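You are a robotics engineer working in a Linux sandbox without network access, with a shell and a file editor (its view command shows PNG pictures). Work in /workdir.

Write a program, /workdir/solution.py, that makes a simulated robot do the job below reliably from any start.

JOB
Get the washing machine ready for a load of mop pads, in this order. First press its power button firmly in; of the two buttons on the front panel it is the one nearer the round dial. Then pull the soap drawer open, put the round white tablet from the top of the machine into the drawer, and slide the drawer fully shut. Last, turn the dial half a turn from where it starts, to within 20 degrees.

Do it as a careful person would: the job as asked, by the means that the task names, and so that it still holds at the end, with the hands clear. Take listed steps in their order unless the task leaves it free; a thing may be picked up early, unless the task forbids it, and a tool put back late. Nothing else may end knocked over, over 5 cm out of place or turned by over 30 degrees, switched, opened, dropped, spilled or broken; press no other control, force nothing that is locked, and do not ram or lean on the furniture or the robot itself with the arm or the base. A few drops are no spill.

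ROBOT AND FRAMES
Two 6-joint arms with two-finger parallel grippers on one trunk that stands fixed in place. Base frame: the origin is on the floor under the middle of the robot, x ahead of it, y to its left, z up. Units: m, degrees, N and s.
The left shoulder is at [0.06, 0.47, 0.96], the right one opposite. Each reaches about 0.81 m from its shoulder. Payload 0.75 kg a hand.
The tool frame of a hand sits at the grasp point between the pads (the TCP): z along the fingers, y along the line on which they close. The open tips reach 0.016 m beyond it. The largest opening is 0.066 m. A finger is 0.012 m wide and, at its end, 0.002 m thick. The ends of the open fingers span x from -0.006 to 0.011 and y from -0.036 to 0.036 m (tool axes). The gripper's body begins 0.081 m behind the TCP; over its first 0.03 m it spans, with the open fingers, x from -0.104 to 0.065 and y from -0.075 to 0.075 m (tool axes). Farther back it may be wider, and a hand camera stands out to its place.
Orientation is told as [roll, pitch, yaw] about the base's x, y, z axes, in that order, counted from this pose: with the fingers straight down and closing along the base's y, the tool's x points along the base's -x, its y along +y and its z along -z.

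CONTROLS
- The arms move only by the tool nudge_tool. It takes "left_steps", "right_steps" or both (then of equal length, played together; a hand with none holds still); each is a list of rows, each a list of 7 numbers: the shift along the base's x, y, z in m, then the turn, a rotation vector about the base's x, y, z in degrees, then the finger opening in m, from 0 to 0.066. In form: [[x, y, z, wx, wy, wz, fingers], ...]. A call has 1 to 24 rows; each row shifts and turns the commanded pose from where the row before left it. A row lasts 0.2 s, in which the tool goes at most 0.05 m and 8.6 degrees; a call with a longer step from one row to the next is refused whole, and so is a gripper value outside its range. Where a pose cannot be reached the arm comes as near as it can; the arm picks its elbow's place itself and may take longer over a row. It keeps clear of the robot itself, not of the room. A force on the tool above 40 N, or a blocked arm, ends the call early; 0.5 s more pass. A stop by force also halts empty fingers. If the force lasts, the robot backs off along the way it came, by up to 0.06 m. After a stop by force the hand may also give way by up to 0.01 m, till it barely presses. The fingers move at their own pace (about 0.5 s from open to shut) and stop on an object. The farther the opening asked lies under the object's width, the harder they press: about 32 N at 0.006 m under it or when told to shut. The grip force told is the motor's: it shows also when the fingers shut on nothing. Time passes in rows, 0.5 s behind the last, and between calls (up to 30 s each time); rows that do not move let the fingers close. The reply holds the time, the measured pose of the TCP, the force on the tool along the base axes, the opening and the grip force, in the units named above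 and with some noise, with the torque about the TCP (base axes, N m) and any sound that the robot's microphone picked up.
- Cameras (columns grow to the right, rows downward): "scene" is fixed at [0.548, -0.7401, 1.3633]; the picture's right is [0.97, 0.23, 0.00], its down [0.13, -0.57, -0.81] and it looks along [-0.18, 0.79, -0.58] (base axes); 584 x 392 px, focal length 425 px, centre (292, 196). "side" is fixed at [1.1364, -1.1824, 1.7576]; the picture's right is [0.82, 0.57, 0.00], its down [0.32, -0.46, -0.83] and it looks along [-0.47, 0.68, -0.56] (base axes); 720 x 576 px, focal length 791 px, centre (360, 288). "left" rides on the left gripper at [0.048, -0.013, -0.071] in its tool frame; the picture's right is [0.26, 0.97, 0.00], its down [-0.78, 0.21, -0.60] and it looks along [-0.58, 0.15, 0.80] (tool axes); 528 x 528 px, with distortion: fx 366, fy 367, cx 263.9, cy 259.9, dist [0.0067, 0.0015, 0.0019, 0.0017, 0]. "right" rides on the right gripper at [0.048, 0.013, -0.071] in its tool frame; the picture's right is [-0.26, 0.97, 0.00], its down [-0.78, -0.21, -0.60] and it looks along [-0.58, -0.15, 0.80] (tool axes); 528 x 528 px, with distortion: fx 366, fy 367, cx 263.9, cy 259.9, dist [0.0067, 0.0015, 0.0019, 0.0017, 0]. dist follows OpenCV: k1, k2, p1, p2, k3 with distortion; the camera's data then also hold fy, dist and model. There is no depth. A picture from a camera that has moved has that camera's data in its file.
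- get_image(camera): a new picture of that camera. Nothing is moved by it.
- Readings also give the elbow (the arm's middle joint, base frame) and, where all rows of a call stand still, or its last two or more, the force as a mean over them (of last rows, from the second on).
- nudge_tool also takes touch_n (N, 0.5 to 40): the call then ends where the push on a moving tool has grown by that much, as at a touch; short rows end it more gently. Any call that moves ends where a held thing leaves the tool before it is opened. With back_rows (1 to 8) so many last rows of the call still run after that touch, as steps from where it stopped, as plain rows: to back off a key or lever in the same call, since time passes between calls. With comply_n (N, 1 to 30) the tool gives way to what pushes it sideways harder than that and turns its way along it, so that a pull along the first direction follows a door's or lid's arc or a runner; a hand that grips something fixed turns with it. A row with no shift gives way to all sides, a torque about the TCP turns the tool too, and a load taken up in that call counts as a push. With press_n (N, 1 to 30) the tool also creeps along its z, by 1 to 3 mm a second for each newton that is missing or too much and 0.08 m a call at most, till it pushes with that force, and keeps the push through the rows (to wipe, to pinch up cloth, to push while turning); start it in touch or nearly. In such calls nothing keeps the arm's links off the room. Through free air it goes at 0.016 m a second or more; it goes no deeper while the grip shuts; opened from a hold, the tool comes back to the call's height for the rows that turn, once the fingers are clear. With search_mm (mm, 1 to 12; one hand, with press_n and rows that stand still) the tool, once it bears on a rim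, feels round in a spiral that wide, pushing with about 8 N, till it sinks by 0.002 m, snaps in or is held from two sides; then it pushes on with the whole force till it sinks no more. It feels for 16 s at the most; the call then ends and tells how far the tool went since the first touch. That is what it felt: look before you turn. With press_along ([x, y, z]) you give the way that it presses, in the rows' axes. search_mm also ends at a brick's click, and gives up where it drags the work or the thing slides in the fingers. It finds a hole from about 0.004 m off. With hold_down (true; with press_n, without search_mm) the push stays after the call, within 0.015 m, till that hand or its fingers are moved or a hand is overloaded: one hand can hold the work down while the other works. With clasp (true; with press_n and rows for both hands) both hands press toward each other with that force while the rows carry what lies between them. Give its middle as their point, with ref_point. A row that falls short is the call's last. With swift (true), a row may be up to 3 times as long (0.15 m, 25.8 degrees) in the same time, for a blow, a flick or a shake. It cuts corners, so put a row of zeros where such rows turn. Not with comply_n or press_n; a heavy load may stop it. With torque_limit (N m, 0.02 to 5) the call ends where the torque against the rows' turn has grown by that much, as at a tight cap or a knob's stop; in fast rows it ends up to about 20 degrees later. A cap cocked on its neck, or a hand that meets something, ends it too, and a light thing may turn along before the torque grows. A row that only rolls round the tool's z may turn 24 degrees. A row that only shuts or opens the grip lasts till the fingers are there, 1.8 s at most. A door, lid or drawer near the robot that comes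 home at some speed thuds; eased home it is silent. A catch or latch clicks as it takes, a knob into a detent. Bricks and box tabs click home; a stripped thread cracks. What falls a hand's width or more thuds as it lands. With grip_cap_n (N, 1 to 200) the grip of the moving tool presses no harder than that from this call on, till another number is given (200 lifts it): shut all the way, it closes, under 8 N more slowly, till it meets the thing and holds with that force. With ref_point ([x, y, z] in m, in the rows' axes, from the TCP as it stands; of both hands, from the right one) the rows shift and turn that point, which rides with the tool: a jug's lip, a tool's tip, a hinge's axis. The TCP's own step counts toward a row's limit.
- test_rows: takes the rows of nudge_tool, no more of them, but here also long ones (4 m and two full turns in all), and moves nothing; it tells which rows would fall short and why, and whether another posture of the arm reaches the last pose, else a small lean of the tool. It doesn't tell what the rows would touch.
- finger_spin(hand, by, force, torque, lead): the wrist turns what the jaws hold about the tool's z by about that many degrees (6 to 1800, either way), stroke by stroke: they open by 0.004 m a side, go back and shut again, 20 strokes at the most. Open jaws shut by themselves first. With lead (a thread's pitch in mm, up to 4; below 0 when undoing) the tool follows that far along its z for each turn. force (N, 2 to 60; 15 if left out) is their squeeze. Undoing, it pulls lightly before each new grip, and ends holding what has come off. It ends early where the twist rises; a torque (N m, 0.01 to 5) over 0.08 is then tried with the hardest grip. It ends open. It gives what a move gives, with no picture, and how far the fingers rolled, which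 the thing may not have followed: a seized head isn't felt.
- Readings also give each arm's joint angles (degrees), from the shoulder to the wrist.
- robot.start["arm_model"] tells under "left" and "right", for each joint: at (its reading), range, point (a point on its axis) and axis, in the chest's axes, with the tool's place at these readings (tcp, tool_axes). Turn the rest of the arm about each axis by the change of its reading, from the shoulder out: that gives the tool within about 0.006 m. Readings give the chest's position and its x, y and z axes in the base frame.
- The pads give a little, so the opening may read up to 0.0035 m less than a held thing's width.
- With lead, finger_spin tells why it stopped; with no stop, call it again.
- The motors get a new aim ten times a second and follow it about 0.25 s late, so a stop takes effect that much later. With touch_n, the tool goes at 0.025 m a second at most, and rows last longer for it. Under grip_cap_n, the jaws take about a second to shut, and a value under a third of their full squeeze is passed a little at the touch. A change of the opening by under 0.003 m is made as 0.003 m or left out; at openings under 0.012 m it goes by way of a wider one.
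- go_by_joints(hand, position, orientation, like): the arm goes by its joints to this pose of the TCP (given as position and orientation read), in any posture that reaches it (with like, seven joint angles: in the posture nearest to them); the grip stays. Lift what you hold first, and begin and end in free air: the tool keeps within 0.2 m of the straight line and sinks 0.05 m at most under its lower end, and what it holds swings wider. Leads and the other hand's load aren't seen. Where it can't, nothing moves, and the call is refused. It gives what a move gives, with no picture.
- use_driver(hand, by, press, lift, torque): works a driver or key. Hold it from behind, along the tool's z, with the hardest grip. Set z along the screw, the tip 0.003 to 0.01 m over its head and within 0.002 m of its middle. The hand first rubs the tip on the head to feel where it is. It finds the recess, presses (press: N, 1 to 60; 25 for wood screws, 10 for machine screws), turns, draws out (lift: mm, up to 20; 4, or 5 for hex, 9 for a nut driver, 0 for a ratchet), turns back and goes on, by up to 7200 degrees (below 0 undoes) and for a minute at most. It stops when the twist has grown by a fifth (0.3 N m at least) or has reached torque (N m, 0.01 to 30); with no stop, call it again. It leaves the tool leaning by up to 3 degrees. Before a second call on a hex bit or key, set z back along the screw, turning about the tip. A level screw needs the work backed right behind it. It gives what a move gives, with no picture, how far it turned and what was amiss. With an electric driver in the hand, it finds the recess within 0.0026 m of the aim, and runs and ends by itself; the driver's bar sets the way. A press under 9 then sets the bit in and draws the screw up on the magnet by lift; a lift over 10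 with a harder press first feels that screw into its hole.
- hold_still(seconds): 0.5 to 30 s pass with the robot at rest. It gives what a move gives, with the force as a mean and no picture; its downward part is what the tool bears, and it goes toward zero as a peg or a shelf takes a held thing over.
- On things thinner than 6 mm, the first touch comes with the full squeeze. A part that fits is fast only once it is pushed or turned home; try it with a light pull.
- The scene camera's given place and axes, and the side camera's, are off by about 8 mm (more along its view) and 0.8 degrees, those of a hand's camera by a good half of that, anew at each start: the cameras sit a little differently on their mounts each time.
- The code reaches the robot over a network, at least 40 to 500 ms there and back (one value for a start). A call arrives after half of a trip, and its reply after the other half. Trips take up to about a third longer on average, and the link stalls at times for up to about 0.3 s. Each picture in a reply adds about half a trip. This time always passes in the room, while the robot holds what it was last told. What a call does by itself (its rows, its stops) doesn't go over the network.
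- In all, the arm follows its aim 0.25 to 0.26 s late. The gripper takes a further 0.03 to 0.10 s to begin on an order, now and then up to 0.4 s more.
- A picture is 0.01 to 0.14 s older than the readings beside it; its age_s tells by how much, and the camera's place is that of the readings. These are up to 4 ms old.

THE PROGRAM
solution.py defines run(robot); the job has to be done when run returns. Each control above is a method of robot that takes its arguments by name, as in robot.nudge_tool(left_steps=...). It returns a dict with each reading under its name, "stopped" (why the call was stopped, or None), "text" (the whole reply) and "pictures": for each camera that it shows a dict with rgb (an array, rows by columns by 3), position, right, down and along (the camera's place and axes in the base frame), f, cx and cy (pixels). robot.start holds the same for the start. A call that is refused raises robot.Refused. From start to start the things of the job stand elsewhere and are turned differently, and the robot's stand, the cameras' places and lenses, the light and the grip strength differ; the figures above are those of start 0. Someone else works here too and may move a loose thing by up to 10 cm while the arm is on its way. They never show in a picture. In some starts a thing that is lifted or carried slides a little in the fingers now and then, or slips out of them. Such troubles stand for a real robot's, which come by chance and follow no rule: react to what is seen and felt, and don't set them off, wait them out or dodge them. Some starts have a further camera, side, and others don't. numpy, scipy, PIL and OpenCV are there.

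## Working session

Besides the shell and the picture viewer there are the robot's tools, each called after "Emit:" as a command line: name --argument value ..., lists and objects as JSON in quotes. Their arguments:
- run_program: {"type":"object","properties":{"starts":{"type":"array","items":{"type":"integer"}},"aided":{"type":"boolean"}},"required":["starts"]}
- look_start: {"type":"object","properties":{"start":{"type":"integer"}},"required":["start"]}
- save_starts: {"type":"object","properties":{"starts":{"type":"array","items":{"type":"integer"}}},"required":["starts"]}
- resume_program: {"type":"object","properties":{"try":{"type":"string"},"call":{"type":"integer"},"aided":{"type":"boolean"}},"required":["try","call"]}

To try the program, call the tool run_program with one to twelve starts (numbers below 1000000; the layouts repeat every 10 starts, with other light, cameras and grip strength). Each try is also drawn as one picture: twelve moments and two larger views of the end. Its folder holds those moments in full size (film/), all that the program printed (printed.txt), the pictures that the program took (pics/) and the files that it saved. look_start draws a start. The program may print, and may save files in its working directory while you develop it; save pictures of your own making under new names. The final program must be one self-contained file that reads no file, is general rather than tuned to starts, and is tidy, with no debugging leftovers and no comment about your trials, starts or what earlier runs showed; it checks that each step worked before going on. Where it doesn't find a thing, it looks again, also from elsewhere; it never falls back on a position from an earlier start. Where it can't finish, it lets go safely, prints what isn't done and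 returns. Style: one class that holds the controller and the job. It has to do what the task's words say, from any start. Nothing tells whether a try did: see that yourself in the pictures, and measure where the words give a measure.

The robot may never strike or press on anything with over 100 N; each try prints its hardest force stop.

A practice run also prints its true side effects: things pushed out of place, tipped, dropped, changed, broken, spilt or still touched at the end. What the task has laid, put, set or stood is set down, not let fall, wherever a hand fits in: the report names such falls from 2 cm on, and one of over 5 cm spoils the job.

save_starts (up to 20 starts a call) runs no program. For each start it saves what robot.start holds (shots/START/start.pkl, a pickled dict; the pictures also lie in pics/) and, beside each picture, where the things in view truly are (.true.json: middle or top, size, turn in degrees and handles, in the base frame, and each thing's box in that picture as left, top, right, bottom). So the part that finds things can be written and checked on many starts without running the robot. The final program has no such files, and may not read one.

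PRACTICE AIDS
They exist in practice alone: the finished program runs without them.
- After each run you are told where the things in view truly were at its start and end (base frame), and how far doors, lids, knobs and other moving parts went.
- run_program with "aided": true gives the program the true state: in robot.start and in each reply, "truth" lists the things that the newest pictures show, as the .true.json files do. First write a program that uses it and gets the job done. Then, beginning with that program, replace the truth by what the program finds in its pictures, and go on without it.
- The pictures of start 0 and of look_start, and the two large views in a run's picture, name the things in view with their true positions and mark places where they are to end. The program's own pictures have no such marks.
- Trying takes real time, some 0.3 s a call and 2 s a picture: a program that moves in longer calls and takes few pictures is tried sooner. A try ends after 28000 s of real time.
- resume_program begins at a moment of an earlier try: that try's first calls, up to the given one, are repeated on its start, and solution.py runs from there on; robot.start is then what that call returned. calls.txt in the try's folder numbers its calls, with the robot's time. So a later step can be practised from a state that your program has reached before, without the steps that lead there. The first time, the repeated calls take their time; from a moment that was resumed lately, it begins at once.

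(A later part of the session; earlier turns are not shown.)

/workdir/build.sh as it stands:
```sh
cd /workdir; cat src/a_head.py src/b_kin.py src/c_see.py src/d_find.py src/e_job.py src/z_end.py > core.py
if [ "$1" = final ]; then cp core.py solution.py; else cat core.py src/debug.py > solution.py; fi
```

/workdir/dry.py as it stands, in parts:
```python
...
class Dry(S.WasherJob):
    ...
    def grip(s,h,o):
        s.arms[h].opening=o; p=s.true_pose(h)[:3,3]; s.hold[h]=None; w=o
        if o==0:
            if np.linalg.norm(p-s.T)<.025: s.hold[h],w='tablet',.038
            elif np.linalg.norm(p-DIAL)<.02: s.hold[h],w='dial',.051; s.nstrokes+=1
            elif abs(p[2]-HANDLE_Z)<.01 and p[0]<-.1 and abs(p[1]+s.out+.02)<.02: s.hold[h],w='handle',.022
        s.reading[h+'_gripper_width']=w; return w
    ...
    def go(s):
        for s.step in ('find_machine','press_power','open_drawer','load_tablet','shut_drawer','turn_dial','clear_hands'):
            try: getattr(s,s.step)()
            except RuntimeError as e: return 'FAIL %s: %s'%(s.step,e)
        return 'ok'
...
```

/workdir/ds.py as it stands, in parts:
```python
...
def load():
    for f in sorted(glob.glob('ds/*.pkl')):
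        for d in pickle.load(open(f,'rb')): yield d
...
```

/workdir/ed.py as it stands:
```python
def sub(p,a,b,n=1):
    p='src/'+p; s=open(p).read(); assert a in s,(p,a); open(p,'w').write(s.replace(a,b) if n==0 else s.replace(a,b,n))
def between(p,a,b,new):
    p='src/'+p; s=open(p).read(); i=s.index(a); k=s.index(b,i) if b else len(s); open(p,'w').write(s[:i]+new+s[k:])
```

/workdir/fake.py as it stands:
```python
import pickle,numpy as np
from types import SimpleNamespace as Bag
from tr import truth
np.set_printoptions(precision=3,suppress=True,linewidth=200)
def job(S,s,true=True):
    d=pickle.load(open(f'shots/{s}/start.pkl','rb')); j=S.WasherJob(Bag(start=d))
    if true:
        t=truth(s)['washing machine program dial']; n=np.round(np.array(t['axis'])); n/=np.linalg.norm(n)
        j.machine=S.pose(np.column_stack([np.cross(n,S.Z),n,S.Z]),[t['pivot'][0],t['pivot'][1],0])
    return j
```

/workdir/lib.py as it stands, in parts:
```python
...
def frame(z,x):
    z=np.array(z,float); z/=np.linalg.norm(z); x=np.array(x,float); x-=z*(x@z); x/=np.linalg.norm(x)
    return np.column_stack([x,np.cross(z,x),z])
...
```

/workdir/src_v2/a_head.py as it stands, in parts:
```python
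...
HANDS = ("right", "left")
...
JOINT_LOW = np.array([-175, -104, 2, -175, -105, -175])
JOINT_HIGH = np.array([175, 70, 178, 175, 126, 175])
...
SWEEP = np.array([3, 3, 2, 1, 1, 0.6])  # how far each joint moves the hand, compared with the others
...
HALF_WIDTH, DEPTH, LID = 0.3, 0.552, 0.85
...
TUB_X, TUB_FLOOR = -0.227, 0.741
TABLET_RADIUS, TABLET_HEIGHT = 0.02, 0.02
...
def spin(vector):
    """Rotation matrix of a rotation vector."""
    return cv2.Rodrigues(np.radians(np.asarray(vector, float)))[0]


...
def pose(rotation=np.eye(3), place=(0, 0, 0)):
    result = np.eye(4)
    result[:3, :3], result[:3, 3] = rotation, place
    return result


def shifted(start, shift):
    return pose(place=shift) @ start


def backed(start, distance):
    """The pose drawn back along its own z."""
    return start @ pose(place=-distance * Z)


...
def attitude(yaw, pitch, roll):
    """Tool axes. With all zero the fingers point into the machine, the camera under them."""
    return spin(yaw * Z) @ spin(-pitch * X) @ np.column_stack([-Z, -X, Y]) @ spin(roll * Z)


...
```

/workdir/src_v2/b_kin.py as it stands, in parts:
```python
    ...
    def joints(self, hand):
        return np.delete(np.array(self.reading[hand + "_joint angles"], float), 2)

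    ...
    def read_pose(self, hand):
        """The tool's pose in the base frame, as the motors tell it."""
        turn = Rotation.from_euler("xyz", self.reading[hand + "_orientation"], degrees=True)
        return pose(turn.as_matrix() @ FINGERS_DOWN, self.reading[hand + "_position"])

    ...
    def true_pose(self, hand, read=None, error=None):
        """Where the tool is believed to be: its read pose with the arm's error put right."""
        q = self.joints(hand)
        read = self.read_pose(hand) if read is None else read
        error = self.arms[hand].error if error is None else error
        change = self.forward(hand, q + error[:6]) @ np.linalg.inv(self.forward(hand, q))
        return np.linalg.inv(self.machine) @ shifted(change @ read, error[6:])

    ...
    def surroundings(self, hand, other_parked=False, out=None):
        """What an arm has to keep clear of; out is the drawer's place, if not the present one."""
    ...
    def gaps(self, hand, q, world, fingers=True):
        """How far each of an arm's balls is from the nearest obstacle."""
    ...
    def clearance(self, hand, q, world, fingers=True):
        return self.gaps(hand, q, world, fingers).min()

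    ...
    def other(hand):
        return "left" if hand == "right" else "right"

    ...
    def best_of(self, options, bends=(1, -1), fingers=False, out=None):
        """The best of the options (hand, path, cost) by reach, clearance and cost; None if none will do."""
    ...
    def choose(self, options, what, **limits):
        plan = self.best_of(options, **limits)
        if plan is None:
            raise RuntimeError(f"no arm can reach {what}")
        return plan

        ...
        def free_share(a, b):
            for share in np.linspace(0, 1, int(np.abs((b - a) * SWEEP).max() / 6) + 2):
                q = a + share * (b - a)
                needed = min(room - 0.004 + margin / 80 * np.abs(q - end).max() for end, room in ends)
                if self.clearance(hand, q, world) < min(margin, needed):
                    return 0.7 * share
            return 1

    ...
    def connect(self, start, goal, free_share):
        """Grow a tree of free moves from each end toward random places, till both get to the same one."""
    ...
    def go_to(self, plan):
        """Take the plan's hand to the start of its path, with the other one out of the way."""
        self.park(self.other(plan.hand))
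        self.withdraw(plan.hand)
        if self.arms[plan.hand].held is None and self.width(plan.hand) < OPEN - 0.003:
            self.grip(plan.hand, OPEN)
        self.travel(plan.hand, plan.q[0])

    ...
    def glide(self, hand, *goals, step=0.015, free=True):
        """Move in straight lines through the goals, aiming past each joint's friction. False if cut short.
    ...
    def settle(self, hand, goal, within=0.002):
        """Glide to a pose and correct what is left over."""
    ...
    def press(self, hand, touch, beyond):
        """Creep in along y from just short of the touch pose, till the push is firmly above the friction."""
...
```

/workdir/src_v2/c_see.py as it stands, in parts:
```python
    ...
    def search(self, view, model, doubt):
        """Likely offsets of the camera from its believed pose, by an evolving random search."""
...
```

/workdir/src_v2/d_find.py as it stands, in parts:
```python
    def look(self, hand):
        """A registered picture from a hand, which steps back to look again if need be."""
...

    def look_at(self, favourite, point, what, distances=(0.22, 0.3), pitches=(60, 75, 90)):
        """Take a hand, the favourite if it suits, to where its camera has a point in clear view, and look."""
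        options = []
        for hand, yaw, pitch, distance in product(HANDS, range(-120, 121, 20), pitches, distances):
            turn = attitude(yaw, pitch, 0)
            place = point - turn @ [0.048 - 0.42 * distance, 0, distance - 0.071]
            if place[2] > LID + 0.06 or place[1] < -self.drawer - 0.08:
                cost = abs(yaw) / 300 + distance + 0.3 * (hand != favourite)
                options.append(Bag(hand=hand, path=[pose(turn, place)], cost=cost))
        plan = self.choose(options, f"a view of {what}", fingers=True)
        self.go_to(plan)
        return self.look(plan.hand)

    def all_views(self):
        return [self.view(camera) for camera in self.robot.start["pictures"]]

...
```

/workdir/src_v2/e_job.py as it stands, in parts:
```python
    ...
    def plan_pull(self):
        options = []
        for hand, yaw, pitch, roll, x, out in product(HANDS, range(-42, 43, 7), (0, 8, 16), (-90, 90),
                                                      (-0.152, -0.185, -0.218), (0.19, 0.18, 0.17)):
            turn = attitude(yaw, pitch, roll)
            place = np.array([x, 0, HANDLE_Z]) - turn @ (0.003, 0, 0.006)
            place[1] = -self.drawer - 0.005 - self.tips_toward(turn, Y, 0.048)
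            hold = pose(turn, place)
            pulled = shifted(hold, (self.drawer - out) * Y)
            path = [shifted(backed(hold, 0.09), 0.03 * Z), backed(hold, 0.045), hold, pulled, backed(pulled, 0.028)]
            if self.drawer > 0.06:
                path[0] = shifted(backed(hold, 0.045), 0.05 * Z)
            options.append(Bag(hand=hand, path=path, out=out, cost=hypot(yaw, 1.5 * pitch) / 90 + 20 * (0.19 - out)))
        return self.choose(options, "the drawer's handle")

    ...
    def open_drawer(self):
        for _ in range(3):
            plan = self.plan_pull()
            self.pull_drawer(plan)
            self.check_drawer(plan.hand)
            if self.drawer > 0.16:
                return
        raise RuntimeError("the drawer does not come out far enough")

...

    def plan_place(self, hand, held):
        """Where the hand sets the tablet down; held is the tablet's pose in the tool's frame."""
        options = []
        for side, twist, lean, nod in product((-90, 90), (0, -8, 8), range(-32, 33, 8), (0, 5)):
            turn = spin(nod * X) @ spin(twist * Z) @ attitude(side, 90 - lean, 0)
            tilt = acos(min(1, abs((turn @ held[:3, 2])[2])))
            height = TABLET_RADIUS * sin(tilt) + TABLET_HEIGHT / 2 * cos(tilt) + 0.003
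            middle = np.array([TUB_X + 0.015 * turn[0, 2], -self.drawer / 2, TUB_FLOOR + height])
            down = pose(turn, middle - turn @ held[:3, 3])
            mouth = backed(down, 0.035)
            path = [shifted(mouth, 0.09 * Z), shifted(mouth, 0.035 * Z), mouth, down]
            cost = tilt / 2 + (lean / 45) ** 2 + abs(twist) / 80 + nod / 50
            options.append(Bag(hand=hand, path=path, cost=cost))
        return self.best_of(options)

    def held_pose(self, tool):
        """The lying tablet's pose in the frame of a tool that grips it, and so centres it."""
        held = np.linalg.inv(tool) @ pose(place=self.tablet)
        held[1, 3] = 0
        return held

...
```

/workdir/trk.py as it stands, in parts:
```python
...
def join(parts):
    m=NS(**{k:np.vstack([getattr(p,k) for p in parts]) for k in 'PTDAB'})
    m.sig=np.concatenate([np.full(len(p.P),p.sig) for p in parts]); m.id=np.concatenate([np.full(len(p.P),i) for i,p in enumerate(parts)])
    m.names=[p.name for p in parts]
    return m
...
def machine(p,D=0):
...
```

```bash
cd /workdir && cat > pr.py <<'E'
import re,sys,glob
for d in sorted(glob.glob('runs/%s_*'%sys.argv[1])):
    L=open(d+'/log.txt').read().split('\n')
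    for i,l in enumerate(L):
        if l.strip().startswith('press('):
            ind=len(l)-len(l.lstrip()); k=i+1; s=[]
            goal=float(re.search(r'\[\[\s*(\S+)\s+(\S+)',l).group(2))
            while len(L[k])-len(L[k].lstrip())>ind:
                m=re.search(r'at \[\[\s*(\S+)\s+(\S+).*F\[\s*(\S+)\s+(\S+)\s+(\S+?)\s*\]',L[k])
                if m: s.append('%.1f:%.0f%s'%(float(m.group(2))-goal,-float(m.group(4)),'C' if 'click' in L[k] else 'S' if 'stopped' in L[k] else ''))
                k+=1
            print(d[-7:],'drw' if '0.0160' in l else 'pow',' '.join(s[-11:]))
E
python pr.py 014 | sort -k2,2 -s; grep -h -o "heard.*" runs/014_start34/calls.txt | sort | uniq -c | head; grep -n "click" runs/014_start34/log.txt | cut -c1-60,120-260 | head -20
```

```text
start28 drw -13.9:11 -12.9:-13 -12.6:-10 -12.3:-1 -10.6:14 -9.2:15 -8.9:10 -8.3:12C -7.5:19 -7.5:22
start29 drw -13.7:16 -13.3:8 -11.3:7 -10.0:9 -7.5:14 -6.8:15 -6.7:13 -5.3:15 -3.3:16C -3.7:10 -3.0:25
start30 drw -13.1:15 -10.8:14 -9.5:14 -8.8:14 -8.7:14 -6.6:15 -5.4:14 -3.5:13C -3.2:20 -2.8:25
start31 drw -13.1:15 -11.2:16 -9.6:16 -8.1:14 -7.4:16 -5.5:16 -4.2:14 -2.9:15C -2.2:21 -1.9:26
start32 drw -9.3:14 -9.4:9 -8.9:16 -8.5:17 -7.4:17 -6.1:16 -4.2:16 -3.6:16C -3.3:15 -2.3:24 -2.2:28
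start33 drw -13.8:15 -12.9:7 -9.8:7 -8.4:13 -8.0:13 -7.4:14 -6.4:15 -5.1:16 -3.4:15C -3.1:23
start34 drw -10.8:16 -9.0:15 -7.6:15 -7.0:16 -6.1:15 -4.5:15 -3.2:14 -2.2:6C -2.1:10 -1.9:22 -1.8:10S
start35 drw -12.0:4 -10.7:9 -9.2:7 -6.5:17 -6.5:-6 -7.0:6 -5.2:17 -3.9:14 -3.0:14C -2.9:11 -1.9:26
start36 drw -12.2:15 -9.8:11 -9.8:14 -8.3:17 -6.7:13 -5.8:15 -4.1:16C -3.7:20 -3.6:22 -3.4:27
start37 drw -9.8:7 -8.1:10 -7.4:12 -7.2:12 -5.5:16 -5.0:11 -3.8:15 -3.9:12 -2.0:16C -1.9:6 -1.7:22
start38 drw -14.0:15 -13.6:15 -13.0:-13 -11.6:16 -9.9:14 -8.4:3 -6.8:14C -6.5:1 -6.3:23
start39 drw -14.6:10 -13.5:7 -9.9:10 -8.8:16 -8.1:7 -7.1:9 -5.6:7 -5.2:12C -3.9:6 -3.6:10 -3.3:25
start28 pow -4.6:11 -2.6:12 -1.5:13 0.2:13 0.7:12 2.1:12 2.5:15 3.8:16C 4.3:14 4.4:19 4.8:23
start29 pow -4.4:15 -3.9:8 -3.0:14 -0.8:14 -0.3:14 1.2:13 1.4:13 3.1:15C 3.8:17 4.1:12 4.7:26
start30 pow -2.7:8 -2.3:1 0.1:5 0.4:13 3.0:12 3.4:14 3.5:13 4.9:16C 5.6:20 5.8:4 5.9:26
start31 pow -4.3:15 -2.2:13 -1.8:16 -0.7:14 0.2:16 2.0:13 2.7:6 3.7:7 5.0:18C 5.4:17 5.8:26
start32 pow -4.9:15 -5.2:13 -4.2:17 -2.1:16 -1.1:15 0.7:17 1.0:16 2.0:19C 2.9:20 3.2:23 3.4:25
start33 pow -1.2:13 -1.7:4 -1.6:-6 1.5:2 1.0:10 2.7:13 4.1:17C 4.4:17 4.7:17 4.8:18 5.1:24
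start34 pow -4.3:5 -2.1:6 -2.3:14 -0.7:12 0.2:14 2.0:15 2.4:16 3.8:5C 4.4:10 4.8:21 5.1:29
start35 pow -6.6:16 -5.1:18 -4.5:16 -2.7:18 -1.4:-7 -0.3:18 0.9:20 1.9:20C 2.3:21 2.9:25 3.2:27
start36 pow -7.3:14 -6.4:2 -2.6:8 -4.2:14 -2.3:5 -0.7:6 1.4:7 1.7:11 4.0:12C 4.1:-3 4.5:28
start37 pow -4.6:14 -2.4:15 -1.1:15 -1.6:5 0.0:14 1.8:13 2.6:14 4.2:18C 4.3:3 4.8:15 5.2:28
start38 pow -2.4:13 -2.7:-0 -1.1:12 -0.2:8 1.1:11 1.9:-2 3.4:5 5.4:17C 5.1:0 4.8:8 5.6:24
start39 pow -3.1:12 -2.4:14 -1.6:14 -0.3:13 0.8:13 1.9:11 3.3:15 4.0:16C 5.0:21 5.3:19 5.4:25
38:    glide(right, [[155.  -15.8 765.3] y-0 p12 r0]) -> Tru0000  click #22
171:    glide(right, [[-120.   -16.9  806.5] y-0 p25 r0]) ->6.4] w0.0000  click #112
201:  glide(right, [[  0.5 -21.  775. ] y0 p0 r-150]) -> Tru w0.0508  click, click #134
```

```bash
cd /workdir && python - <<'E'
from ed import *
between('b_kin.py','    def press(self, hand, touch, beyond):',None,'''    def press(self, hand, touch, beyond):
        """Creep in along y from just short of the touch pose, till the push is firmly above the friction."""
        def push():
            return -np.dot(self.reading[hand + "_contact_force"], self.machine[:3, 1])

        self.settle(hand, shifted(touch, -0.012 * Y), 0.003)
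        depth, friction, clicked = -0.01, [push()], False
        while depth < beyond and self.glide(hand, shifted(touch, depth * Y), free=False):
            rise = push() - np.percentile(friction[:7], 65)
            clicked = clicked or "click" in str(self.reading.get("heard"))
            strained = np.linalg.norm(self.reading[hand + "_contact_force"]) > 32
            if push() > 21 and rise > (4 if strained else 6 if clicked else 8):
                return
            friction.append(push())
            depth += 0.0006 if clicked or rise > 3 else 0.0012

''')
E
sh build.sh; export OMP_NUM_THREADS=1; time timeout 570 python dry2.py 2>&1 | cut -c1-230
```

```text
(15, -0.345, -0.616) tab[0.1  0.06]: FAIL load_tablet: NR a view of the drawer 
(15, -0.195, -0.566) tab[0.2  0.06]: FAIL open_drawer: NR the drawer's handle 
(0, -0.645, -0.666) tab[-0.1   0.06]: FAIL open_drawer: no free way for the right arm 
(0, -0.495, -0.566) tab[0.2  0.06]: FAIL open_drawer: NR the drawer's handle 
(0, -0.345, -0.566) tab[-0.2   0.06]: FAIL open_drawer: NR the drawer's handle 
(0, -0.345, -0.716) tab[0.1  0.06]: FAIL load_tablet: NR into the drawer 
(0, -0.195, -0.566) tab[-0.1   0.06]: FAIL open_drawer: NR the drawer's handle 
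(0, -0.195, -0.616) tab[0.   0.06]: FAIL load_tablet: NR a view of the drawer 
(0, -0.045, -0.566) tab[0.1  0.06]: FAIL open_drawer: NR the drawer's handle 
(0, 0.105, -0.566) tab[0.   0.06]: FAIL open_drawer: NR the drawer's handle 
(0, 0.255, -0.666) tab[-0.1   0.06]: FAIL open_drawer: no free way for the left arm 
(0, 0.555, -0.716) tab[0.1  0.06]: FAIL load_tablet: NR into the drawer 
(0, 0.705, -0.616) tab[0.   0.06]: FAIL load_tablet: NR into the drawer 
(0, 0.705, -0.666) tab[0.2  0.06]: FAIL load_tablet: NR into the drawer 
(-15, -0.195, -0.716) tab[-0.1   0.06]: FAIL load_tablet: NR a view of the drawer 
(-15, -0.045, -0.616) tab[-0.1   0.06]: FAIL load_tablet: NR into the drawer 
(-15, 0.555, -0.616) tab[0.1  0.06]: FAIL load_tablet: NR into the drawer 
(-15, 0.705, -0.466) tab[-0.1   0.06]: FAIL load_tablet: NR a view of the drawer 
(-15, 0.705, -0.516) tab[0.   0.06]: FAIL load_tablet: NR into the drawer 
(-30, -0.045, -0.566) tab[-0.2   0.06]: FAIL open_drawer: NR the drawer's handle 
(-30, -0.045, -0.716) tab[-0.1   0.06]: FAIL load_tablet: NR a view of the drawer 
(-30, 0.105, -0.566) tab[-0.1   0.06]: FAIL load_tablet: NR into the drawer 
(-30, 0.255, -0.516) tab[0.   0.06]: FAIL open_drawer: no free way for the left arm 
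(-30, 0.255, -0.566) tab[0.1  0.06]: FAIL open_drawer: NR the drawer's handle 
(-30, 0.405, -0.366) tab[-0.2   0.06]: FAIL clear_hands: no free way for the left arm 
(-30, 0.405, -0.516) tab[0.2  0.06]: FAIL load_tablet: NR into the drawer 
(-30, 0.555, -0.466) tab[0.1  0.06]: FAIL load_tablet: NR into the drawer 
(-30, 0.705, -0.316) tab[-0.1   0.06]: FAIL load_tablet: NR a view of the drawer 
(-30, 0.705, -0.366) tab[0.   0.06]: FAIL load_tablet: NR into the drawer 
(-45, 0.105, -0.666) tab[-0.2   0.06]: FAIL load_tablet: NR a view of the drawer 
(-45, 0.105, -0.716) tab[-0.1   0.06]: FAIL load_tablet: NR into the drawer 
(-45, 0.405, -0.416) tab[0.   0.06]: FAIL load_tablet: NR into the drawer 
(-45, 0.555, -0.316) tab[0.1  0.06]: FAIL load_tablet: NR into the drawer 
(-45, 0.705, -0.216) tab[0.   0.06]: FAIL load_tablet: NR into the drawer 
ok: [(45, -0.645, -0.266), (45, -0.195, -0.716), (30, -0.795, -0.266), (30, -0.795, -0.316), (30, -0.645, -0.366), (30, -0.645, -0.416), (30, -0.495, -0.466), (30, -0.495, -0.516), (30, -0.345, -0.516), (30, -0.045, -0.716), (15, 
real	2m58.948s
user	5m54.732s
sys	0m0.155s
```

```bash
cd /workdir && for d in runs/014_*; do echo $d; grep -E "spot_tablet|plan_tablet|left the tool|hand_over" $d/log.txt | sed -E 's/spot_tablet\(\(([a-z0-9,]+)\), ([0-9.]+).*\) ->/spot \2/' | cut -c1-170; done | head -130
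```

```text
runs/014_start28
    spot 0.8500 [0.164 0.025 0.859] side 1.06 [163.9  24.7 859.1]; scene 0.95 [164.3  25.2 860.1]; side 0.47 [282.9 229.4 861.8]; scene 0.43 [177.9 231.7 859.6];
        spot 0.8500 [0.167 0.023 0.86 ] side 1.03 [167.   22.9 859.7]; scene 0.98 [166.2  25.5 860.2]; right 0.5 [283.2 145.  858.9]; scene 0.45 [178.2 233.6 859.6];
    plan_tablet() -> plan(right b1 ease1.00 worth0.65 [[167.   18.8 870.9] y-0 p55 r0] q[ 27.  53.  49. -21.  47.  37.]) 
      spot 0.8500 [0.164 0.025 0.862] right 1.19 [164.5  24.7 862.1]; right 0.64 [193.4 286.2 859.9]; right 0.61 [228.  284.7 860.3]; right 0.58 [258.4 285.5 859.9];
      spot 0.8500 [0.165 0.024 0.861] right 0.97 [164.7  24.5 860.9]; right 0.57 [175.  154.1 859.9]; right 0.47 [182.3 208.5 859.3]; right 0.4 [259.9 204.9 860.5];
  hand_over(right) t=128
    spot 0.7410 [-0.219 -0.094  0.751] left 1.39 [-218.9  -93.6  751.3]; left 1.24 [  -6.8 -255.9 1038.7]; left 1.09 [  -5.1 -256.4 1038.4]; left 0.37 [-209.  -136.1  750
runs/014_start29
    spot 0.8500 [-0.194  0.174  0.859] left 1.31 [-194.   173.6  859.3]; side 1.29 [-192.3  173.5  860.4]; scene 1.09 [-191.4  171.6  862.5]; left 0.51 [-281.2   12.9  86
        spot 0.8500 [-0.194  0.173  0.86 ] side 1.28 [-192.9  173.5  860.3]; scene 1.1 [-195.5  172.9  857.6]; right 0.98 [-194.2  172.9  859.7]; right 0.88 [-195.6  139.
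    plan_tablet() -> plan(left b1 ease1.00 worth0.80 [[-195.   173.3  871. ] y-120 p70 r0] q[ 30.  48.  53.  13.  65. -48.]) 
      spot 0.8500 [-0.191  0.173  0.858] left 1.37 [-190.8  172.7  858.4]; left 0.58 [193.9 178.8 859.9]; left 0.55 [194.4 145.3 859.3]; left 0.45 [209.9  83.6 860.2];
      spot 0.8500 None left 0.6 [-215.   102.3  857. ]; left 0.5 [ 40.7 177.4 860.7]; left 0.5 [ 32.2 137.8 861. ]; left 0.35 [-231.8  132.1  859.4];
        spot 0.8500 [-0.224  0.082  0.858] side 1.33 [-226.7   82.8  860.3]; scene 1.01 [-227.4   81.7  859.1]; left 0.99 [-224.2   81.7  858. ]; left 0.59 [193.6 173.4 8
    plan_tablet() -> plan(left b1 ease1.00 worth0.90 [[-223.6   80.7  868.7] y-150 p80 r0] q[ 40.  46.  55.   7.  75. -65.]) 
      spot 0.8500 [-0.227  0.084  0.859] left 1.31 [-227.5   84.5  858.9];
      spot 0.8500 [-0.227  0.085  0.858] left 1.32 [-227.4   84.7  858.3];
    spot 0.7410 [-0.223 -0.096  0.753] left 1.38 [-222.9  -95.6  752.9]; left 0.48 [-242.2 -153.8  751.1]; left 0.33 [-242.2 -119.   750.4];
runs/014_start30
    spot 0.8500 [-0.215  0.117  0.86 ] left 1.32 [-215.4  117.   860.5]; side 1.17 [-219.5  118.5  858.7]; scene 1.15 [-217.2  118.8  859. ]; left 0.5 [-104.1  238.1  861
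        spot 0.8500 [-0.218  0.116  0.86 ] side 1.18 [-218.   115.9  858.5]; scene 1.17 [-217.4  118.1  858.8]; right 1.05 [-218.2  116.3  860. ]; scene 0.48 [  4.  139.1
    plan_tablet() -> plan(left b1 ease1.00 worth0.90 [[-217.4  115.4  870.6] y-135 p80 r0] q[ 37.  46.  55.   8.  73. -55.]) 
      spot 0.8500 [-0.218  0.12   0.861] left 1.29 [-217.6  120.5  861.1]; left 0.44 [  1.2   0.3 861.2]; left 0.39 [223.8  42.7 858.9];
      spot 0.8500 [-0.217  0.12   0.86 ] left 1.3 [-216.9  120.1  860.1]; left 0.56 [ 73.7  -3.8 861.8]; left 0.44 [-236.2   85.1  854.9]; left 0.41 [-47.8   3.6 859.3];
    spot 0.7410 [-0.227 -0.094  0.753] left 1.4 [-227.2  -94.5  752.9]; left 0.57 [-255.9 -147.3  750.7]; left 0.36 [-256.   -63.5  751.4]; left 0.35 [-211.7 -147.2  749.
runs/014_start31
    spot 0.8500 [0.135 0.051 0.86 ] scene 1.39 [132.3  51.1 859. ]; side 1.28 [131.1  52.8 860.6]; right 1.16 [134.7  50.9 860.2]; left 0.51 [-287.5   12.2  860.4];
        spot 0.8500 [0.133 0.051 0.86 ] scene 1.39 [133.4  50.6 859.6]; side 1.29 [133.1  52.3 860.7]; side 0.5 [288.  281.8 860. ]; scene 0.47 [184.7 147.4 860.9];
    plan_tablet() -> plan(right b1 ease1.00 worth0.59 [[130.7  45.9 870.5] y-30 p49 r0] q[ 26.  55.  47. -13.  39.  18.]) 
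      spot 0.8500 [0.132 0.051 0.861] right 1.04 [131.6  51.3 860.6]; right 0.55 [215.1 287.7 859.8]; right 0.52 [188.5 146.2 860.6]; right 0.52 [242.2 285.7 860.1];
      spot 0.8500 [0.133 0.052 0.86 ] right 0.98 [133.2  52.2 860. ]; right 0.6 [191.4 155.3 860.2]; right 0.41 [243.3 148.5 861.1]; right 0.35 [202.5 108.5 860. ];
    spot 0.7410 [-0.227 -0.094  0.751] right 1.4 [-227.4  -93.9  751.4];
runs/014_start32
    spot 0.8500 [0.056 0.024 0.86 ] right 1.23 [ 56.1  24.3 860.1]; scene 1.22 [ 56.2  26.2 858.3]; side 0.91 [ 58.5  26.6 857.8]; left 0.47 [123.4 135.8 860.3];
        spot 0.8500 [0.056 0.026 0.858] scene 1.19 [ 56.3  25.7 858.5]; side 0.9 [ 52.8  23.  861.8]; scene 0.41 [244.1 142.3 859.6]; scene 0.36 [167.9 274.7 859.1];
    plan_tablet() -> plan(right b1 ease1.00 worth0.59 [[ 54.9  20.5 869.3] y-15 p49 r0] q[30. 55. 47. -0. 38.  0.]) 
      spot 0.8500 [0.053 0.023 0.861] right 1.04 [ 53.1  23.2 861.2]; right 0.63 [154.  280.9 861.6]; right 0.51 [137.3 150.3 859.7]; right 0.39 [153.6 113.6 859.1];
      spot 0.8500 [0.058 0.028 0.86 ] right 0.94 [ 57.9  27.8 860. ]; right 0.53 [134.6 151.5 862.5];
    spot 0.7410 [-0.222 -0.093  0.753] right 1.37 [-221.7  -92.7  752.6]; right 0.35 [-250.3 -125.4  752. ];
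runs/014_start33
    spot 0.8500 [0.075 0.04  0.86 ] scene 1.28 [ 75.5  40.3 859.9]; side 1.23 [ 75.3  39.2 860.7]; scene 0.51 [199.9 169.9 861.4]; side 0.51 [201.2 172.2 861.1];
        spot 0.8500 [0.075 0.04  0.86 ] scene 1.27 [ 75.1  40.  859.6]; side 1.21 [ 75.8  38.8 860.9]; scene 0.5 [199.3 169.9 861.2]; side 0.49 [201.2 171.9 861.2];
    plan_tablet() -> plan(right b1 ease1.00 worth0.65 [[ 73.   36.4 870.7] y-30 p55 r0] q[ 32.  51.  52. -16.  43.  21.]) 
      spot 0.8500 [0.071 0.039 0.862] right 1.19 [ 70.8  38.7 861.5]; right 0.58 [151.  318.5 860.2]; right 0.55 [180.3 319.9 859.6]; right 0.45 [212.6 318.8 859.2];
      spot 0.8500 [0.073 0.039 0.86 ] right 0.92 [ 72.9  39.3 860.3]; right 0.41 [107.6 141.1 860. ]; right 0.39 [168.3 183.8 860.3]; right 0.39 [114.5 242.  859.7];
    spot 0.7410 [-0.228 -0.095  0.752] right 1.45 [-228.1  -94.8  752.1]; right 0.33 [-249.3 -126.3  751.5];
runs/014_start34
    spot 0.8500 [0.017 0.023 0.86 ] side 1.31 [ 17.5  22.8 860. ]; scene 1.15 [ 14.9  23.3 860.5]; scene 0.49 [265.4 139.7 859.9]; left 0.49 [163.4 235.3 860.7];
        spot 0.8500 [0.017 0.023 0.86 ] side 1.3 [ 17.4  23.4 859.9]; scene 1.05 [ 16.5  21.9 860.5]; scene 0.52 [265.8 139.9 859.8]; side 0.43 [268.7 142.6 859.4];
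    plan_tablet() -> plan(right b1 ease1.00 worth0.72 [[ 16.1  21.1 871.3] y-30 p62 r0] q[ 35.  51.  51. -12.  55.  25.]) 
      spot 0.8500 [0.014 0.022 0.862] right 1.24 [ 13.6  21.8 861.8]; right 0.49 [182.4 283.2 860.1]; right 0.48 [163.4 147.9 860.5]; right 0.42 [232.1 282.5 860.8];
      spot 0.8500 None right 0.57 [168.9 155.3 860. ]; right 0.53 [102.2  41.5 860.3]; right 0.39 [228.1 154.  859.1]; right 0.34 [134.8 143.1 860.4];
        spot 0.8500 [0.102 0.041 0.861] side 1.29 [103.5  41.7 859. ]; scene 1.17 [101.7  40.9 860. ]; right 1.16 [101.8  41.3 860.8]; right 0.57 [164.2 148.4 860.1];
    plan_tablet() -> plan(right b1 ease0.97 worth0.62 [[100.7  37.2 871.9] y-15 p55 r0] q[25. 55. 45.  4. 48. -7.]) 
      spot 0.8500 [0.1   0.041 0.861] right 1.03 [ 99.9  41.  860.8]; right 0.6 [166.9 284.2 860.1]; right 0.54 [242.2 281.  860.7]; right 0.53 [202.3 284.3 859.8];
      spot 0.8500 [0.101 0.041 0.861] right 0.92 [100.8  40.8 861.2]; right 0.54 [161.  150.2 860.8]; right 0.43 [176.3 109.8 859.7]; right 0.37 [226.3 151.7 860.2];
    spot 0.7410 [-0.226 -0.098  0.752] right 1.4 [-225.7  -97.8  751.7];
runs/014_start35
    spot 0.8500 [-0.146  0.149  0.859] left 1.26 [-145.6  148.7  859.1]; side 1.13 [-149.3  148.8  859.4]; scene 1.05 [-147.2  144.8  860.8]; scene 0.5 [196. 295. 859.];
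        spot 0.8500 [-0.149  0.146  0.86 ] side 1.22 [-148.8  148.9  859.3]; scene 1.08 [-147.   144.7  860.9]; right 1.01 [-148.7  145.7  859.9]; right 0.91 [-153.1  115
    plan_tablet() -> plan(left b1 ease1.00 worth0.72 [[-151.2  146.4  871.3] y-105 p62 r-0] q[ 29.  51.  50.  15.  56. -39.]) 
      spot 0.8500 [-0.142  0.147  0.858] left 1.33 [-141.9  147.   858. ]; left 0.44 [212.3 255.9 859. ]; left 0.41 [207.6 194.4 860. ]; left 0.41 [210.7  71.4 859.8];
      spot 0.8500 [-0.141  0.147  0.858] left 1.4 [-141.5  146.7  857.6]; left 0.39 [ 35.9   9.5 859.9];
    spot 0.7410 [-0.226 -0.097  0.752] left 1.38 [-226.4  -97.   752.1]; left 0.62 [-256.  -144.8  750.8]; left 0.36 [-212.3 -144.4  751.4];
runs/014_start36
    spot 0.8500 [-0.134  0.34   0.86 ] left 1.18 [-134.   340.   860.2]; side 1.18 [-135.   337.5  862.1]; scene 1.17 [-135.6  337.7  861.4]; left 0.47 [-276.3   14.6  85
        spot 0.8500 [-0.136  0.337  0.862] scene 1.17 [-135.7  337.5  861.5]; side 1.17 [-135.7  336.5  862. ]; side 0.41 [197.1 301.9 860.2]; scene 0.39 [198.6 293.4 860
    plan_tablet() -> plan(left b1 ease1.00 worth0.59 [[-140.4  334.8  872.4] y-60 p49 r0] q[21. 56. 45. -1. 39. 11.]) 
      spot 0.8500 [-0.135  0.34   0.86 ] left 1.4 [-135.5  340.1  860.1]; left 0.51 [ 98.7 390.2 859.8]; left 0.31 [ 51.9 368.1 860.2];
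      spot 0.8500 [-0.135  0.34   0.86 ] left 1.24 [-134.7  340.2  859.6]; left 0.33 [-59.7 471.4 859.7];
    spot 0.7410 [-0.227 -0.096  0.752] left 1.4 [-227.3  -96.   752.3]; left 0.53 [-256.1 -145.2  750.4]; left 0.37 [-213.6 -144.8  752. ];
runs/014_start37
    spot 0.8500 [-0.259  0.071  0.86 ] side 1.12 [-263.1   70.4  859.5]; scene 0.96 [-263.7   69.5  859.8]; left 0.89 [-259.4   71.1  860.3]; left 0.56 [-86.3 239.8 860.6
        spot 0.8500 [-0.262  0.068  0.86 ] right 1.09 [-262.3   67.7  860.1]; side 1.06 [-262.    69.8  859.4]; scene 0.91 [-261.4   67.9  859.2]; right 0.51 [-87.  154.5
    plan_tablet() -> plan(right b1 ease1.00 worth0.65 [[-262.3   63.5  871.3] y-0 p55 r0] q[58. 54. 46. -9. 45. 16.]) 
      spot 0.8500 [-0.262  0.066  0.861] right 1.34 [-261.9   65.7  860.8]; right 0.49 [-82.1 143.4 860.4]; right 0.34 [-106.5  125.3  859. ];
      spot 0.8500 [-0.262  0.065  0.861] right 1.14 [-262.4   65.2  860.6]; right 0.36 [-245.   142.3  859.4];
    spot 0.7410 [-0.225 -0.094  0.752] right 1.44 [-225.5  -94.2  752.3]; right 0.38 [-250.  -123.2  750. ];
runs/014_start38
    spot 0.8500 [0.168 0.026 0.859] right 1.26 [168.   25.8 859.4]; side 1.22 [168.   26.2 858.5]; scene 1.08 [173.7  31.9 859.9]; side 0.49 [177.1 233.5 861.4];
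        spot 0.8500 [0.172 0.023 0.86 ] side 1.22 [170.1  26.5 858.5]; scene 1.11 [172.   23.4 860.1]; right 0.51 [284.8 142.3 860.8]; side 0.46 [181.  142.2 858.8];
    plan_tablet() -> plan(right b1 ease1.00 worth0.65 [[172.   19.2 871.3] y-0 p55 r0] q[ 27.  53.  50. -21.  47.  37.]) 
      spot 0.8500 [0.165 0.024 0.863] right 1.29 [164.7  24.3 862.6]; right 0.61 [205.2 286.  859.9]; right 0.59 [177.3 284.2 860.6]; right 0.58 [239.7 285.3 860. ];
      spot 0.8500 [0.166 0.024 0.861] right 0.98 [165.6  24.1 860.8]; right 0.51 [176.  154.8 859.5]; right 0.46 [182.8 209.4 859. ]; right 0.38 [197.4 104.6 860.6];
  hand_over(right) t=106
    spot 0.7410 [-0.218 -0.094  0.751] left 1.38 [-218.2  -94.3  751.3]; left 1.18 [  -6.6 -261.4 1037.9]; left 1.06 [  -5.  -261.9 1037.5]; left 0.38 [-206.2 -136.   749
runs/014_start39
    spot 0.8500 [-0.191  0.17   0.861] left 1.31 [-191.   170.1  860.5]; side 1.19 [-192.3  172.7  860.6]; scene 1.14 [-191.6  172.9  860.7]; left 0.5 [ 37.6 235.7 860.2]
        spot 0.8500 [-0.194  0.176  0.859] side 1.2 [-192.   172.8  860.7]; scene 1.14 [-192.   172.3  860.5]; right 0.98 [-194.1  176.3  858.8]; right 0.84 [-194.3  136.
    plan_tablet() -> plan(left b1 ease1.00 worth0.80 [[-194.8  176.8  870.1] y-120 p70 r0] q[ 29.  47.  56.  14.  64. -50.]) 
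      spot 0.8500 [-0.185  0.171  0.859] left 1.35 [-185.5  171.1  858.7]; left 0.59 [191.7 155.8 861.4]; left 0.59 [191.6 199.4 861.4]; left 0.46 [ 99.6 184.8 859.8];
      spot 0.8500 [-0.185  0.171  0.859] left 1.37 [-185.3  170.9  858.6]; left 0.48 [ 43.  134.8 859.5]; left 0.48 [ 45.4 186.3 860.4]; left 0.35 [ 96.9 190.9 859.3];
    spot 0.7410 [-0.225 -0.097  0.753] left 1.41 [-224.7  -97.4  752.6]; left 0.61 [-255.6 -144.7  751.3]; left 0.36 [-255.9  -71.4  750.5]; left 0.36 [-211.6 -144.3  749
```

```bash
cd /workdir && python - <<'E'
from ed import *
between('d_find.py','    def look_at(','    def all_views','''    def look_at(self, favourite, point, what, distances=(0.22, 0.3), pitches=(60, 75, 90)):
        """Take a hand, the favourite if it suits, to where its camera has a point in clear view, and look."""
        options, lens, ray = [], np.array([0.048, 0, -0.071]), np.array([-0.42, 0, 1])
        for yaw, pitch, roll, distance in product(range(-120, 121, 20), pitches, (0, -70, 70, -130, 130), distances):
            turn = attitude(yaw, pitch, 0) @ spin(roll * ray / np.linalg.norm(ray))
            place = point - turn @ (lens + distance * ray)
            if place[2] > LID + 0.06 or place[1] < -self.drawer - 0.08:
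                cost = abs(yaw) / 300 + abs(roll) / 200 + distance
                options += [Bag(hand=hand, path=[pose(turn, place)], cost=cost + 0.3 * (hand != favourite))
                            for hand in HANDS]
        plan = self.choose(options, f"a view of {what}", fingers=True)
        self.go_to(plan)
        return self.look(plan.hand)

''')
between('e_job.py','    def plan_place(','    def held_pose','''    def plan_place(self, hand, held):
        """Where the hand sets the tablet down; held is the tablet's pose in the tool's frame."""
        options = []
        for side, twist, lean, nod, spare in product((-90, 90), (0, -8, 8), range(-32, 33, 8), (0, 5, 10, 15),
                                                     (0.003, 0.01)):
            turn = spin(nod * X) @ spin(twist * Z) @ attitude(side, 90 - lean, 0)
            tilt = acos(min(1, abs((turn @ held[:3, 2])[2])))
            height = TABLET_RADIUS * sin(tilt) + TABLET_HEIGHT / 2 * cos(tilt) + spare
            along = min(-self.drawer / 2, -0.088) + 0.1 * sin(radians(nod))
            middle = np.array([TUB_X + 0.015 * turn[0, 2], along, TUB_FLOOR + height])
            down = pose(turn, middle - turn @ held[:3, 3])
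            mouth = backed(down, 0.035)
            path = [shifted(mouth, 0.09 * Z), shifted(mouth, 0.035 * Z), mouth, down]
            cost = tilt / 2 + (lean / 45) ** 2 + abs(twist) / 80 + nod / 50 + 40 * (spare - 0.003)
            options.append(Bag(hand=hand, path=path, cost=cost))
        return self.best_of(options)

''')
sub('e_job.py','''product(HANDS, range(-42, 43, 7), (0, 8, 16), (-90, 90),
                                                      (-0.152, -0.185, -0.218), (0.19, 0.18, 0.17)):''','''product(HANDS, range(-56, 57, 7), (0, 8, 16), (-90, 90),
                                                      (-0.152, -0.185, -0.218), (0.19, 0.18, 0.17, 0.16)):''')
sub('e_job.py','if self.drawer > 0.16:','if self.drawer > max(0.15, plan.out - 0.03):')
E
sh build.sh; export OMP_NUM_THREADS=1; time timeout 570 python dry2.py 2>&1 | cut -c1-230 | grep -v ^ok
```

```text
(15, -0.195, -0.566) tab[0.2  0.06]: FAIL open_drawer: NR the drawer's handle 
(0, -0.645, -0.666) tab[-0.1   0.06]: FAIL open_drawer: no free way for the right arm 
(0, -0.345, -0.716) tab[0.1  0.06]: FAIL load_tablet: the tablet is not on the lid 
(0, 0.255, -0.666) tab[-0.1   0.06]: FAIL open_drawer: no free way for the left arm 
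(0, 0.705, -0.666) tab[0.2  0.06]: FAIL load_tablet: NR into the drawer 
(-15, -0.045, -0.566) tab[-0.1   0.06]: FAIL load_tablet: the tablet is not on the lid 
(-15, 0.555, -0.616) tab[0.1  0.06]: FAIL load_tablet: NR into the drawer 
(-15, 0.705, -0.516) tab[0.   0.06]: FAIL load_tablet: NR into the drawer 
(-30, -0.045, -0.566) tab[-0.2   0.06]: FAIL open_drawer: NR the drawer's handle 
(-30, 0.105, -0.566) tab[-0.1   0.06]: FAIL load_tablet: NR into the drawer 
(-30, 0.255, -0.516) tab[0.   0.06]: FAIL open_drawer: no free way for the left arm 
(-30, 0.255, -0.566) tab[0.1  0.06]: FAIL open_drawer: NR the drawer's handle 
(-30, 0.405, -0.366) tab[-0.2   0.06]: FAIL clear_hands: no free way for the left arm 
(-30, 0.705, -0.366) tab[0.   0.06]: FAIL load_tablet: NR into the drawer 
(-45, 0.105, -0.716) tab[-0.1   0.06]: FAIL load_tablet: the tablet is not on the lid 
(-45, 0.405, -0.416) tab[0.   0.06]: FAIL load_tablet: NR into the drawer 
(-45, 0.555, -0.316) tab[0.1  0.06]: FAIL load_tablet: the tablet is not on the lid 
(-45, 0.705, -0.216) tab[0.   0.06]: FAIL load_tablet: NR into the drawer 
real	3m10.729s
user	6m18.163s
sys	0m0.146s
```

```bash
cd /workdir && python - <<'E'
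import pickle,glob
for f in sorted(glob.glob('shots/*/start.pkl'),key=lambda f:int(f.split('/')[1])):
    print(f.split('/')[1], list(pickle.load(open(f,'rb'))['pictures']),end='; ')
E
echo; grep -h "^ *carry(" runs/014_*/log.txt | cut -c1-140
```

```text
0 ['scene', 'right', 'left', 'side']; 1 ['scene', 'right', 'left', 'side']; 2 ['scene', 'right', 'left', 'side']; 3 ['scene', 'right', 'left', 'side']; 4 ['scene', 'right', 'left', 'side']; 5 ['scene', 'right', 'left', 'side']; 6 ['scene', 'right', 'left', 'side']; 7 ['scene', 'right', 'left', 'side']; 8 ['scene', 'right', 'left', 'side']; 9 ['scene', 'right', 'left', 'side']; 10 ['scene', 'right', 'left', 'side']; 11 ['scene', 'right', 'left', 'side']; 12 ['scene', 'right', 'left', 'side']; 13 ['scene', 'right', 'left', 'side']; 14 ['scene', 'right', 'left', 'side']; 15 ['scene', 'right', 'left', 'side']; 16 ['scene', 'right', 'left', 'side']; 17 ['scene', 'right', 'left', 'side']; 18 ['scene', 'right', 'left', 'side']; 19 ['scene', 'right', 'left', 'side']; 
    carry(plan(left b1 ease0.73 worth0.63 [[-228.1  -94.   800.7] y-90 p82 r0] q[ 27.  57.  49.   8.  69. -60.])) t=153
    carry(plan(left b1 ease0.84 worth0.65 [[-233.3  -93.   803.1] y-90 p82 r180] q[  62.   51.   58.   -5.   63. -160.])) t=126
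    carry(plan(left b1 ease0.89 worth0.70 [[-236.2  -94.   803.6] y-90 p82 r180] q[  62.   50.   62.   -3.   61. -162.])) t=99
    carry(plan(right b1 ease1.00 worth0.68 [[-227.8  -93.   808.8] y-90 p82 r0] q[ 59.  47.  66.  -9.  70. 108.])) t=114
    carry(plan(right b1 ease1.00 worth0.58 [[-226.5  -94.4  809.2] y82 p82 r0] q[ 52.  55.  51.   9.  74. -77.])) t=126
    carry(plan(right b1 ease1.00 worth0.73 [[-228.2  -93.   808.8] y-90 p82 r0] q[ 61.  46.  67. -11.  68. 106.])) t=110
    carry(plan(right b1 ease1.00 worth0.73 [[-229.6  -93.   807.4] y-90 p82 r0] q[ 59.  47.  66.  -9.  72. 107.])) t=111
    carry(plan(left b1 ease0.99 worth0.78 [[-227.2  -93.   805.7] y-90 p82 r0] q[56. 48. 64. -3. 60. 11.])) t=97
    carry(plan(left b1 ease1.00 worth0.68 [[-228.7  -94.   808.7] y-90 p82 r0] q[59. 49. 62.  4. 62. 15.])) t=96
    carry(plan(right b1 ease1.00 worth0.73 [[-228.7  -93.   807.5] y-90 p82 r0] q[ 59.  46.  68.  -7.  68. 105.])) t=99
    carry(plan(left b1 ease0.73 worth0.63 [[-228.1  -94.   800.7] y-90 p82 r0] q[ 27.  57.  48.   8.  69. -61.])) t=128
    carry(plan(left b1 ease0.81 worth0.67 [[-227.5  -93.   802.6] y-90 p82 r0] q[61. 51. 59. -4. 62. 18.])) t=110
```

```bash
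cd /workdir && grep -n "spare\|0.03):" src/e_job.py | head && python - <<'E'
s=open('dry.py').read()
s=s.replace("s.arms[h].opening=o; p=s.true_pose(h)[:3,3]; s.hold[h]=None; w=o","s.arms[h].opening=o; p=s.true_pose(h)[:3,3]\n        if s.hold[h]=='tablet' and s.T[2]<.8: s.T[2]=.751\n        s.hold[h]=None; w=o")
open('dry.py','w').write(s)
E
cat > dry3.py <<'E'
from dry import *
import traceback
def mk(head,x,y,tx):
    yaw=-90+head; R=spin(yaw*Z)[:2,:2]; p=-R@[x,y]
    return Dry((*p,yaw),(tx,.06),None,0)
if __name__=='__main__':
  for c in eval(sys.argv[1]):
    j=mk(*c); orig=j.route
    def route(h,goal,direct=True,orig=orig,j=j):
        try: return orig(h,goal,direct)
        except RuntimeError:
            w=j.surroundings(h); q=j.joints(h)
            print('  route',h,q.round(0),'->',goal.round(0),'clear',j.clearance(h,q,w),j.clearance(h,goal,w),'ball',j.gaps(h,q,w).argmin(),j.gaps(h,goal,w).argmin(),'other',j.joints(j.other(h)).round(0),'at',j.true_pose(h)[:3,3],j.read_pose(h)[:3,3]); raise
    j.route=route
    print(c,j.go())
E
OMP_NUM_THREADS=1 python dry3.py "[(0,-.645,-.666,-.1),(0,.255,-.666,-.1),(-30,.255,-.516,0),(-30,.405,-.366,-.2),(0,-.345,-.716,.1),(-45,.555,-.316,.1),(-45,.405,-.416,0)]"
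```

```text
87:            if self.drawer > max(0.15, plan.out - 0.03):
162:        for side, twist, lean, nod, spare in product((-90, 90), (0, -8, 8), range(-32, 33, 8), (0, 5, 10, 15),
166:            height = TABLET_RADIUS * sin(tilt) + TABLET_HEIGHT / 2 * cos(tilt) + spare
172:            cost = tilt / 2 + (lean / 45) ** 2 + abs(twist) / 80 + nod / 50 + 40 * (spare - 0.003)
  route right [  24.   69.  135. -139.  110.  105.] -> [  2.   6. 108.  -1.  52.   1.] clear 0.0148955327265052 0.08899566711632106 ball 14 14 other [  0. -15.  95.   0.  90.   0.] at [-0.205 -0.247  0.737] [ 0.417 -0.443  0.742]
(0, -0.645, -0.666, -0.1) FAIL open_drawer: no free way for the right arm
  route left [  25.   69.  135. -141.  111.  -74.] -> [  4.   8. 107.   4.  51.   7.] clear 0.013796192229878015 0.0889956671163214 ball 14 14 other [  0. -15.  95.   0.  90.   0.] at [-0.161 -0.247  0.739] [0.418 0.432 0.744]
(0, 0.255, -0.666, -0.1) FAIL open_drawer: no free way for the left arm
  route left [ 36.  44. 137.  11. -74.  93.] -> [29. 24. 83.  6. 59.  2.] clear 0.03791606440358294 0.08899566711632118 ball 17 14 other [ -0. -15.  95.   0.  90.   0.] at [-0.155 -0.261  0.78 ] [0.433 0.243 0.778]
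(-30, 0.255, -0.516, 0) FAIL open_drawer: no free way for the left arm
  route left [ 28.  59. 125.  -7. -96. -73.] -> [  0. -15.  95.   0.  90.   0.] clear 0.04473526071681925 0.19709230671261183 ball 17 27 other [  0. -15.  95.   0.  90.   0.] at [-0.007 -0.086  0.774] [0.459 0.231 0.771]
(-30, 0.405, -0.366, -0.2) FAIL clear_hands: no free way for the left arm
(0, -0.345, -0.716, 0.1) ok
(-45, 0.555, -0.316, 0.1) ok
(-45, 0.405, -0.416, 0) FAIL load_tablet: no arm can reach into the drawer
```

```bash
cd /workdir && python - <<'E'
from ed import *
between('b_kin.py','    def connect(','    # ---- Motion','''    def connect(self, start, goal, free_share):
        """Grow a tree of free moves from each end toward random places, till both get to the same one.

        The places lie above the straight way at first, and more and more often round the trees' own ends.
        """
        trees = [[start]], [[goal]]
        for spread in np.linspace(0.2, 1.5, 400):
            middle = start + self.random.random() * (goal - start)
            if self.random.random() < spread - 0.5:
                tree = trees[self.random.integers(2)]
                middle, spread = tree[self.random.integers(len(tree))][-1], 0.5
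            lift = np.array([0, -30, 0, 0, 0, 0]) + self.random.normal(size=6) * [20, 15, 20, 25, 25, 20]
            via = np.clip(middle + spread * lift, JOINT_LOW + 6, JOINT_HIGH - 6)
            via[2], shares = max(via[2], 35), []
            for tree in trees:
                way = min(tree, key=lambda way: np.linalg.norm((via - way[-1]) * SWEEP))
                shares.append(free_share(way[-1], via))
                if shares[-1] > 0.1:
                    tree.append(way + [way[-1] + shares[-1] * (via - way[-1])])
            if min(shares) == 1:
                return trees[0][-1] + trees[1][-1][-2::-1]
        return None

''')
E
sh build.sh; time OMP_NUM_THREADS=1 python dry3.py "[(0,-.645,-.666,-.1),(0,.255,-.666,-.1),(-30,.255,-.516,0),(-30,.405,-.366,-.2)]"
```

```text
(0, -0.645, -0.666, -0.1) ok
(0, 0.255, -0.666, -0.1) ok
(-30, 0.255, -0.516, 0) ok
(-30, 0.405, -0.366, -0.2) ok
real	0m10.859s
user	0m10.838s
sys	0m0.020s
```

```bash
cd /workdir && cat t_find.py; ls shots | tr '\n' ' '; export OMP_NUM_THREADS=1; timeout 400 python dry.py 60 0.0 1 | cut -c1-200; timeout 170 python dry.py 10 0.0 2 | cut -c1-200
```

```text
import core as S, time, sys, numpy as np
from fake import *
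for s in map(int,sys.argv[1:]):
    j=job(S,s); M=j.machine; j.machine=np.eye(4); t=time.time()
    orig=j.fit_stand; log=[]
    def fs(v,st):
        r=orig(v,st); log.append((round(r.share,2),round(r.worth,1))); return r
    j.fit_stand=fs
    j.find_machine(); d=S.difference(M,j.machine); T=truth(s)
    tb=np.array(T['laundry tablet']['centre']); tb=S.carried(np.linalg.inv(M),tb)
    tr=S.carried(np.linalg.inv(M),np.array(T['tablet tray']['centre']))[:2] if 'tablet tray' in T else None
    print(s,'yaw %.2f'%d[2],(d[3:5]*1000).round(1),[tuple(map(float,l)) for l in log],'tab',None if j.tablet is None else ((j.tablet-tb)*1000).round(0),np.round(j.last_votes,2),'tray',j.tray.mean(0),np.diff(j.tray,axis=0)[0],tr,'%.1fs'%(time.time()-t),flush=True)
0 1 10 11 12 13 14 15 16 17 18 19 2 3 4 5 6 7 8 9 60 of 60
[  0.57   -0.129 -46.221] tab[-0.212  0.117] seed 0: ok strokes 1 calls 61 route 0.3s vias 3 cpu 2 
[  0.579  -0.129 -44.613] tab[0.134 0.048] seed 1: ok strokes 1 calls 61 route 0.5s vias 3 cpu 2 
[  0.606  -0.086 -45.155] tab[0.056 0.022] seed 2: ok strokes 1 calls 60 route 0.2s vias 3 cpu 1 
[  0.569  -0.125 -45.05 ] tab[0.074 0.037] seed 3: ok strokes 1 calls 59 route 0.7s vias 3 cpu 2 
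[  0.57   -0.126 -45.446] tab[0.017 0.022] seed 4: ok strokes 1 calls 61 route 0.5s vias 4 cpu 2 
[  0.61   -0.089 -44.795] tab[-0.146  0.148] seed 5: ok strokes 2 calls 71 route 0.6s vias 3 cpu 2 
[  0.577  -0.117 -45.819] tab[-0.137  0.337] seed 6: ok strokes 1 calls 62 route 0.3s vias 3 cpu 1 
[  0.565  -0.123 -44.936] tab[-0.256  0.067] seed 7: ok strokes 1 calls 64 route 0.1s vias 4 cpu 1 
[  0.67   -0.044 -89.858] tab[0.17  0.025] seed 8: ok strokes 12 calls 166 route 0.5s vias 3 cpu 21 
[  0.577  -0.133 -45.211] tab[-0.19   0.175] seed 9: ok strokes 3 calls 78 route 0.7s vias 3 cpu 3 
10 of 10
```

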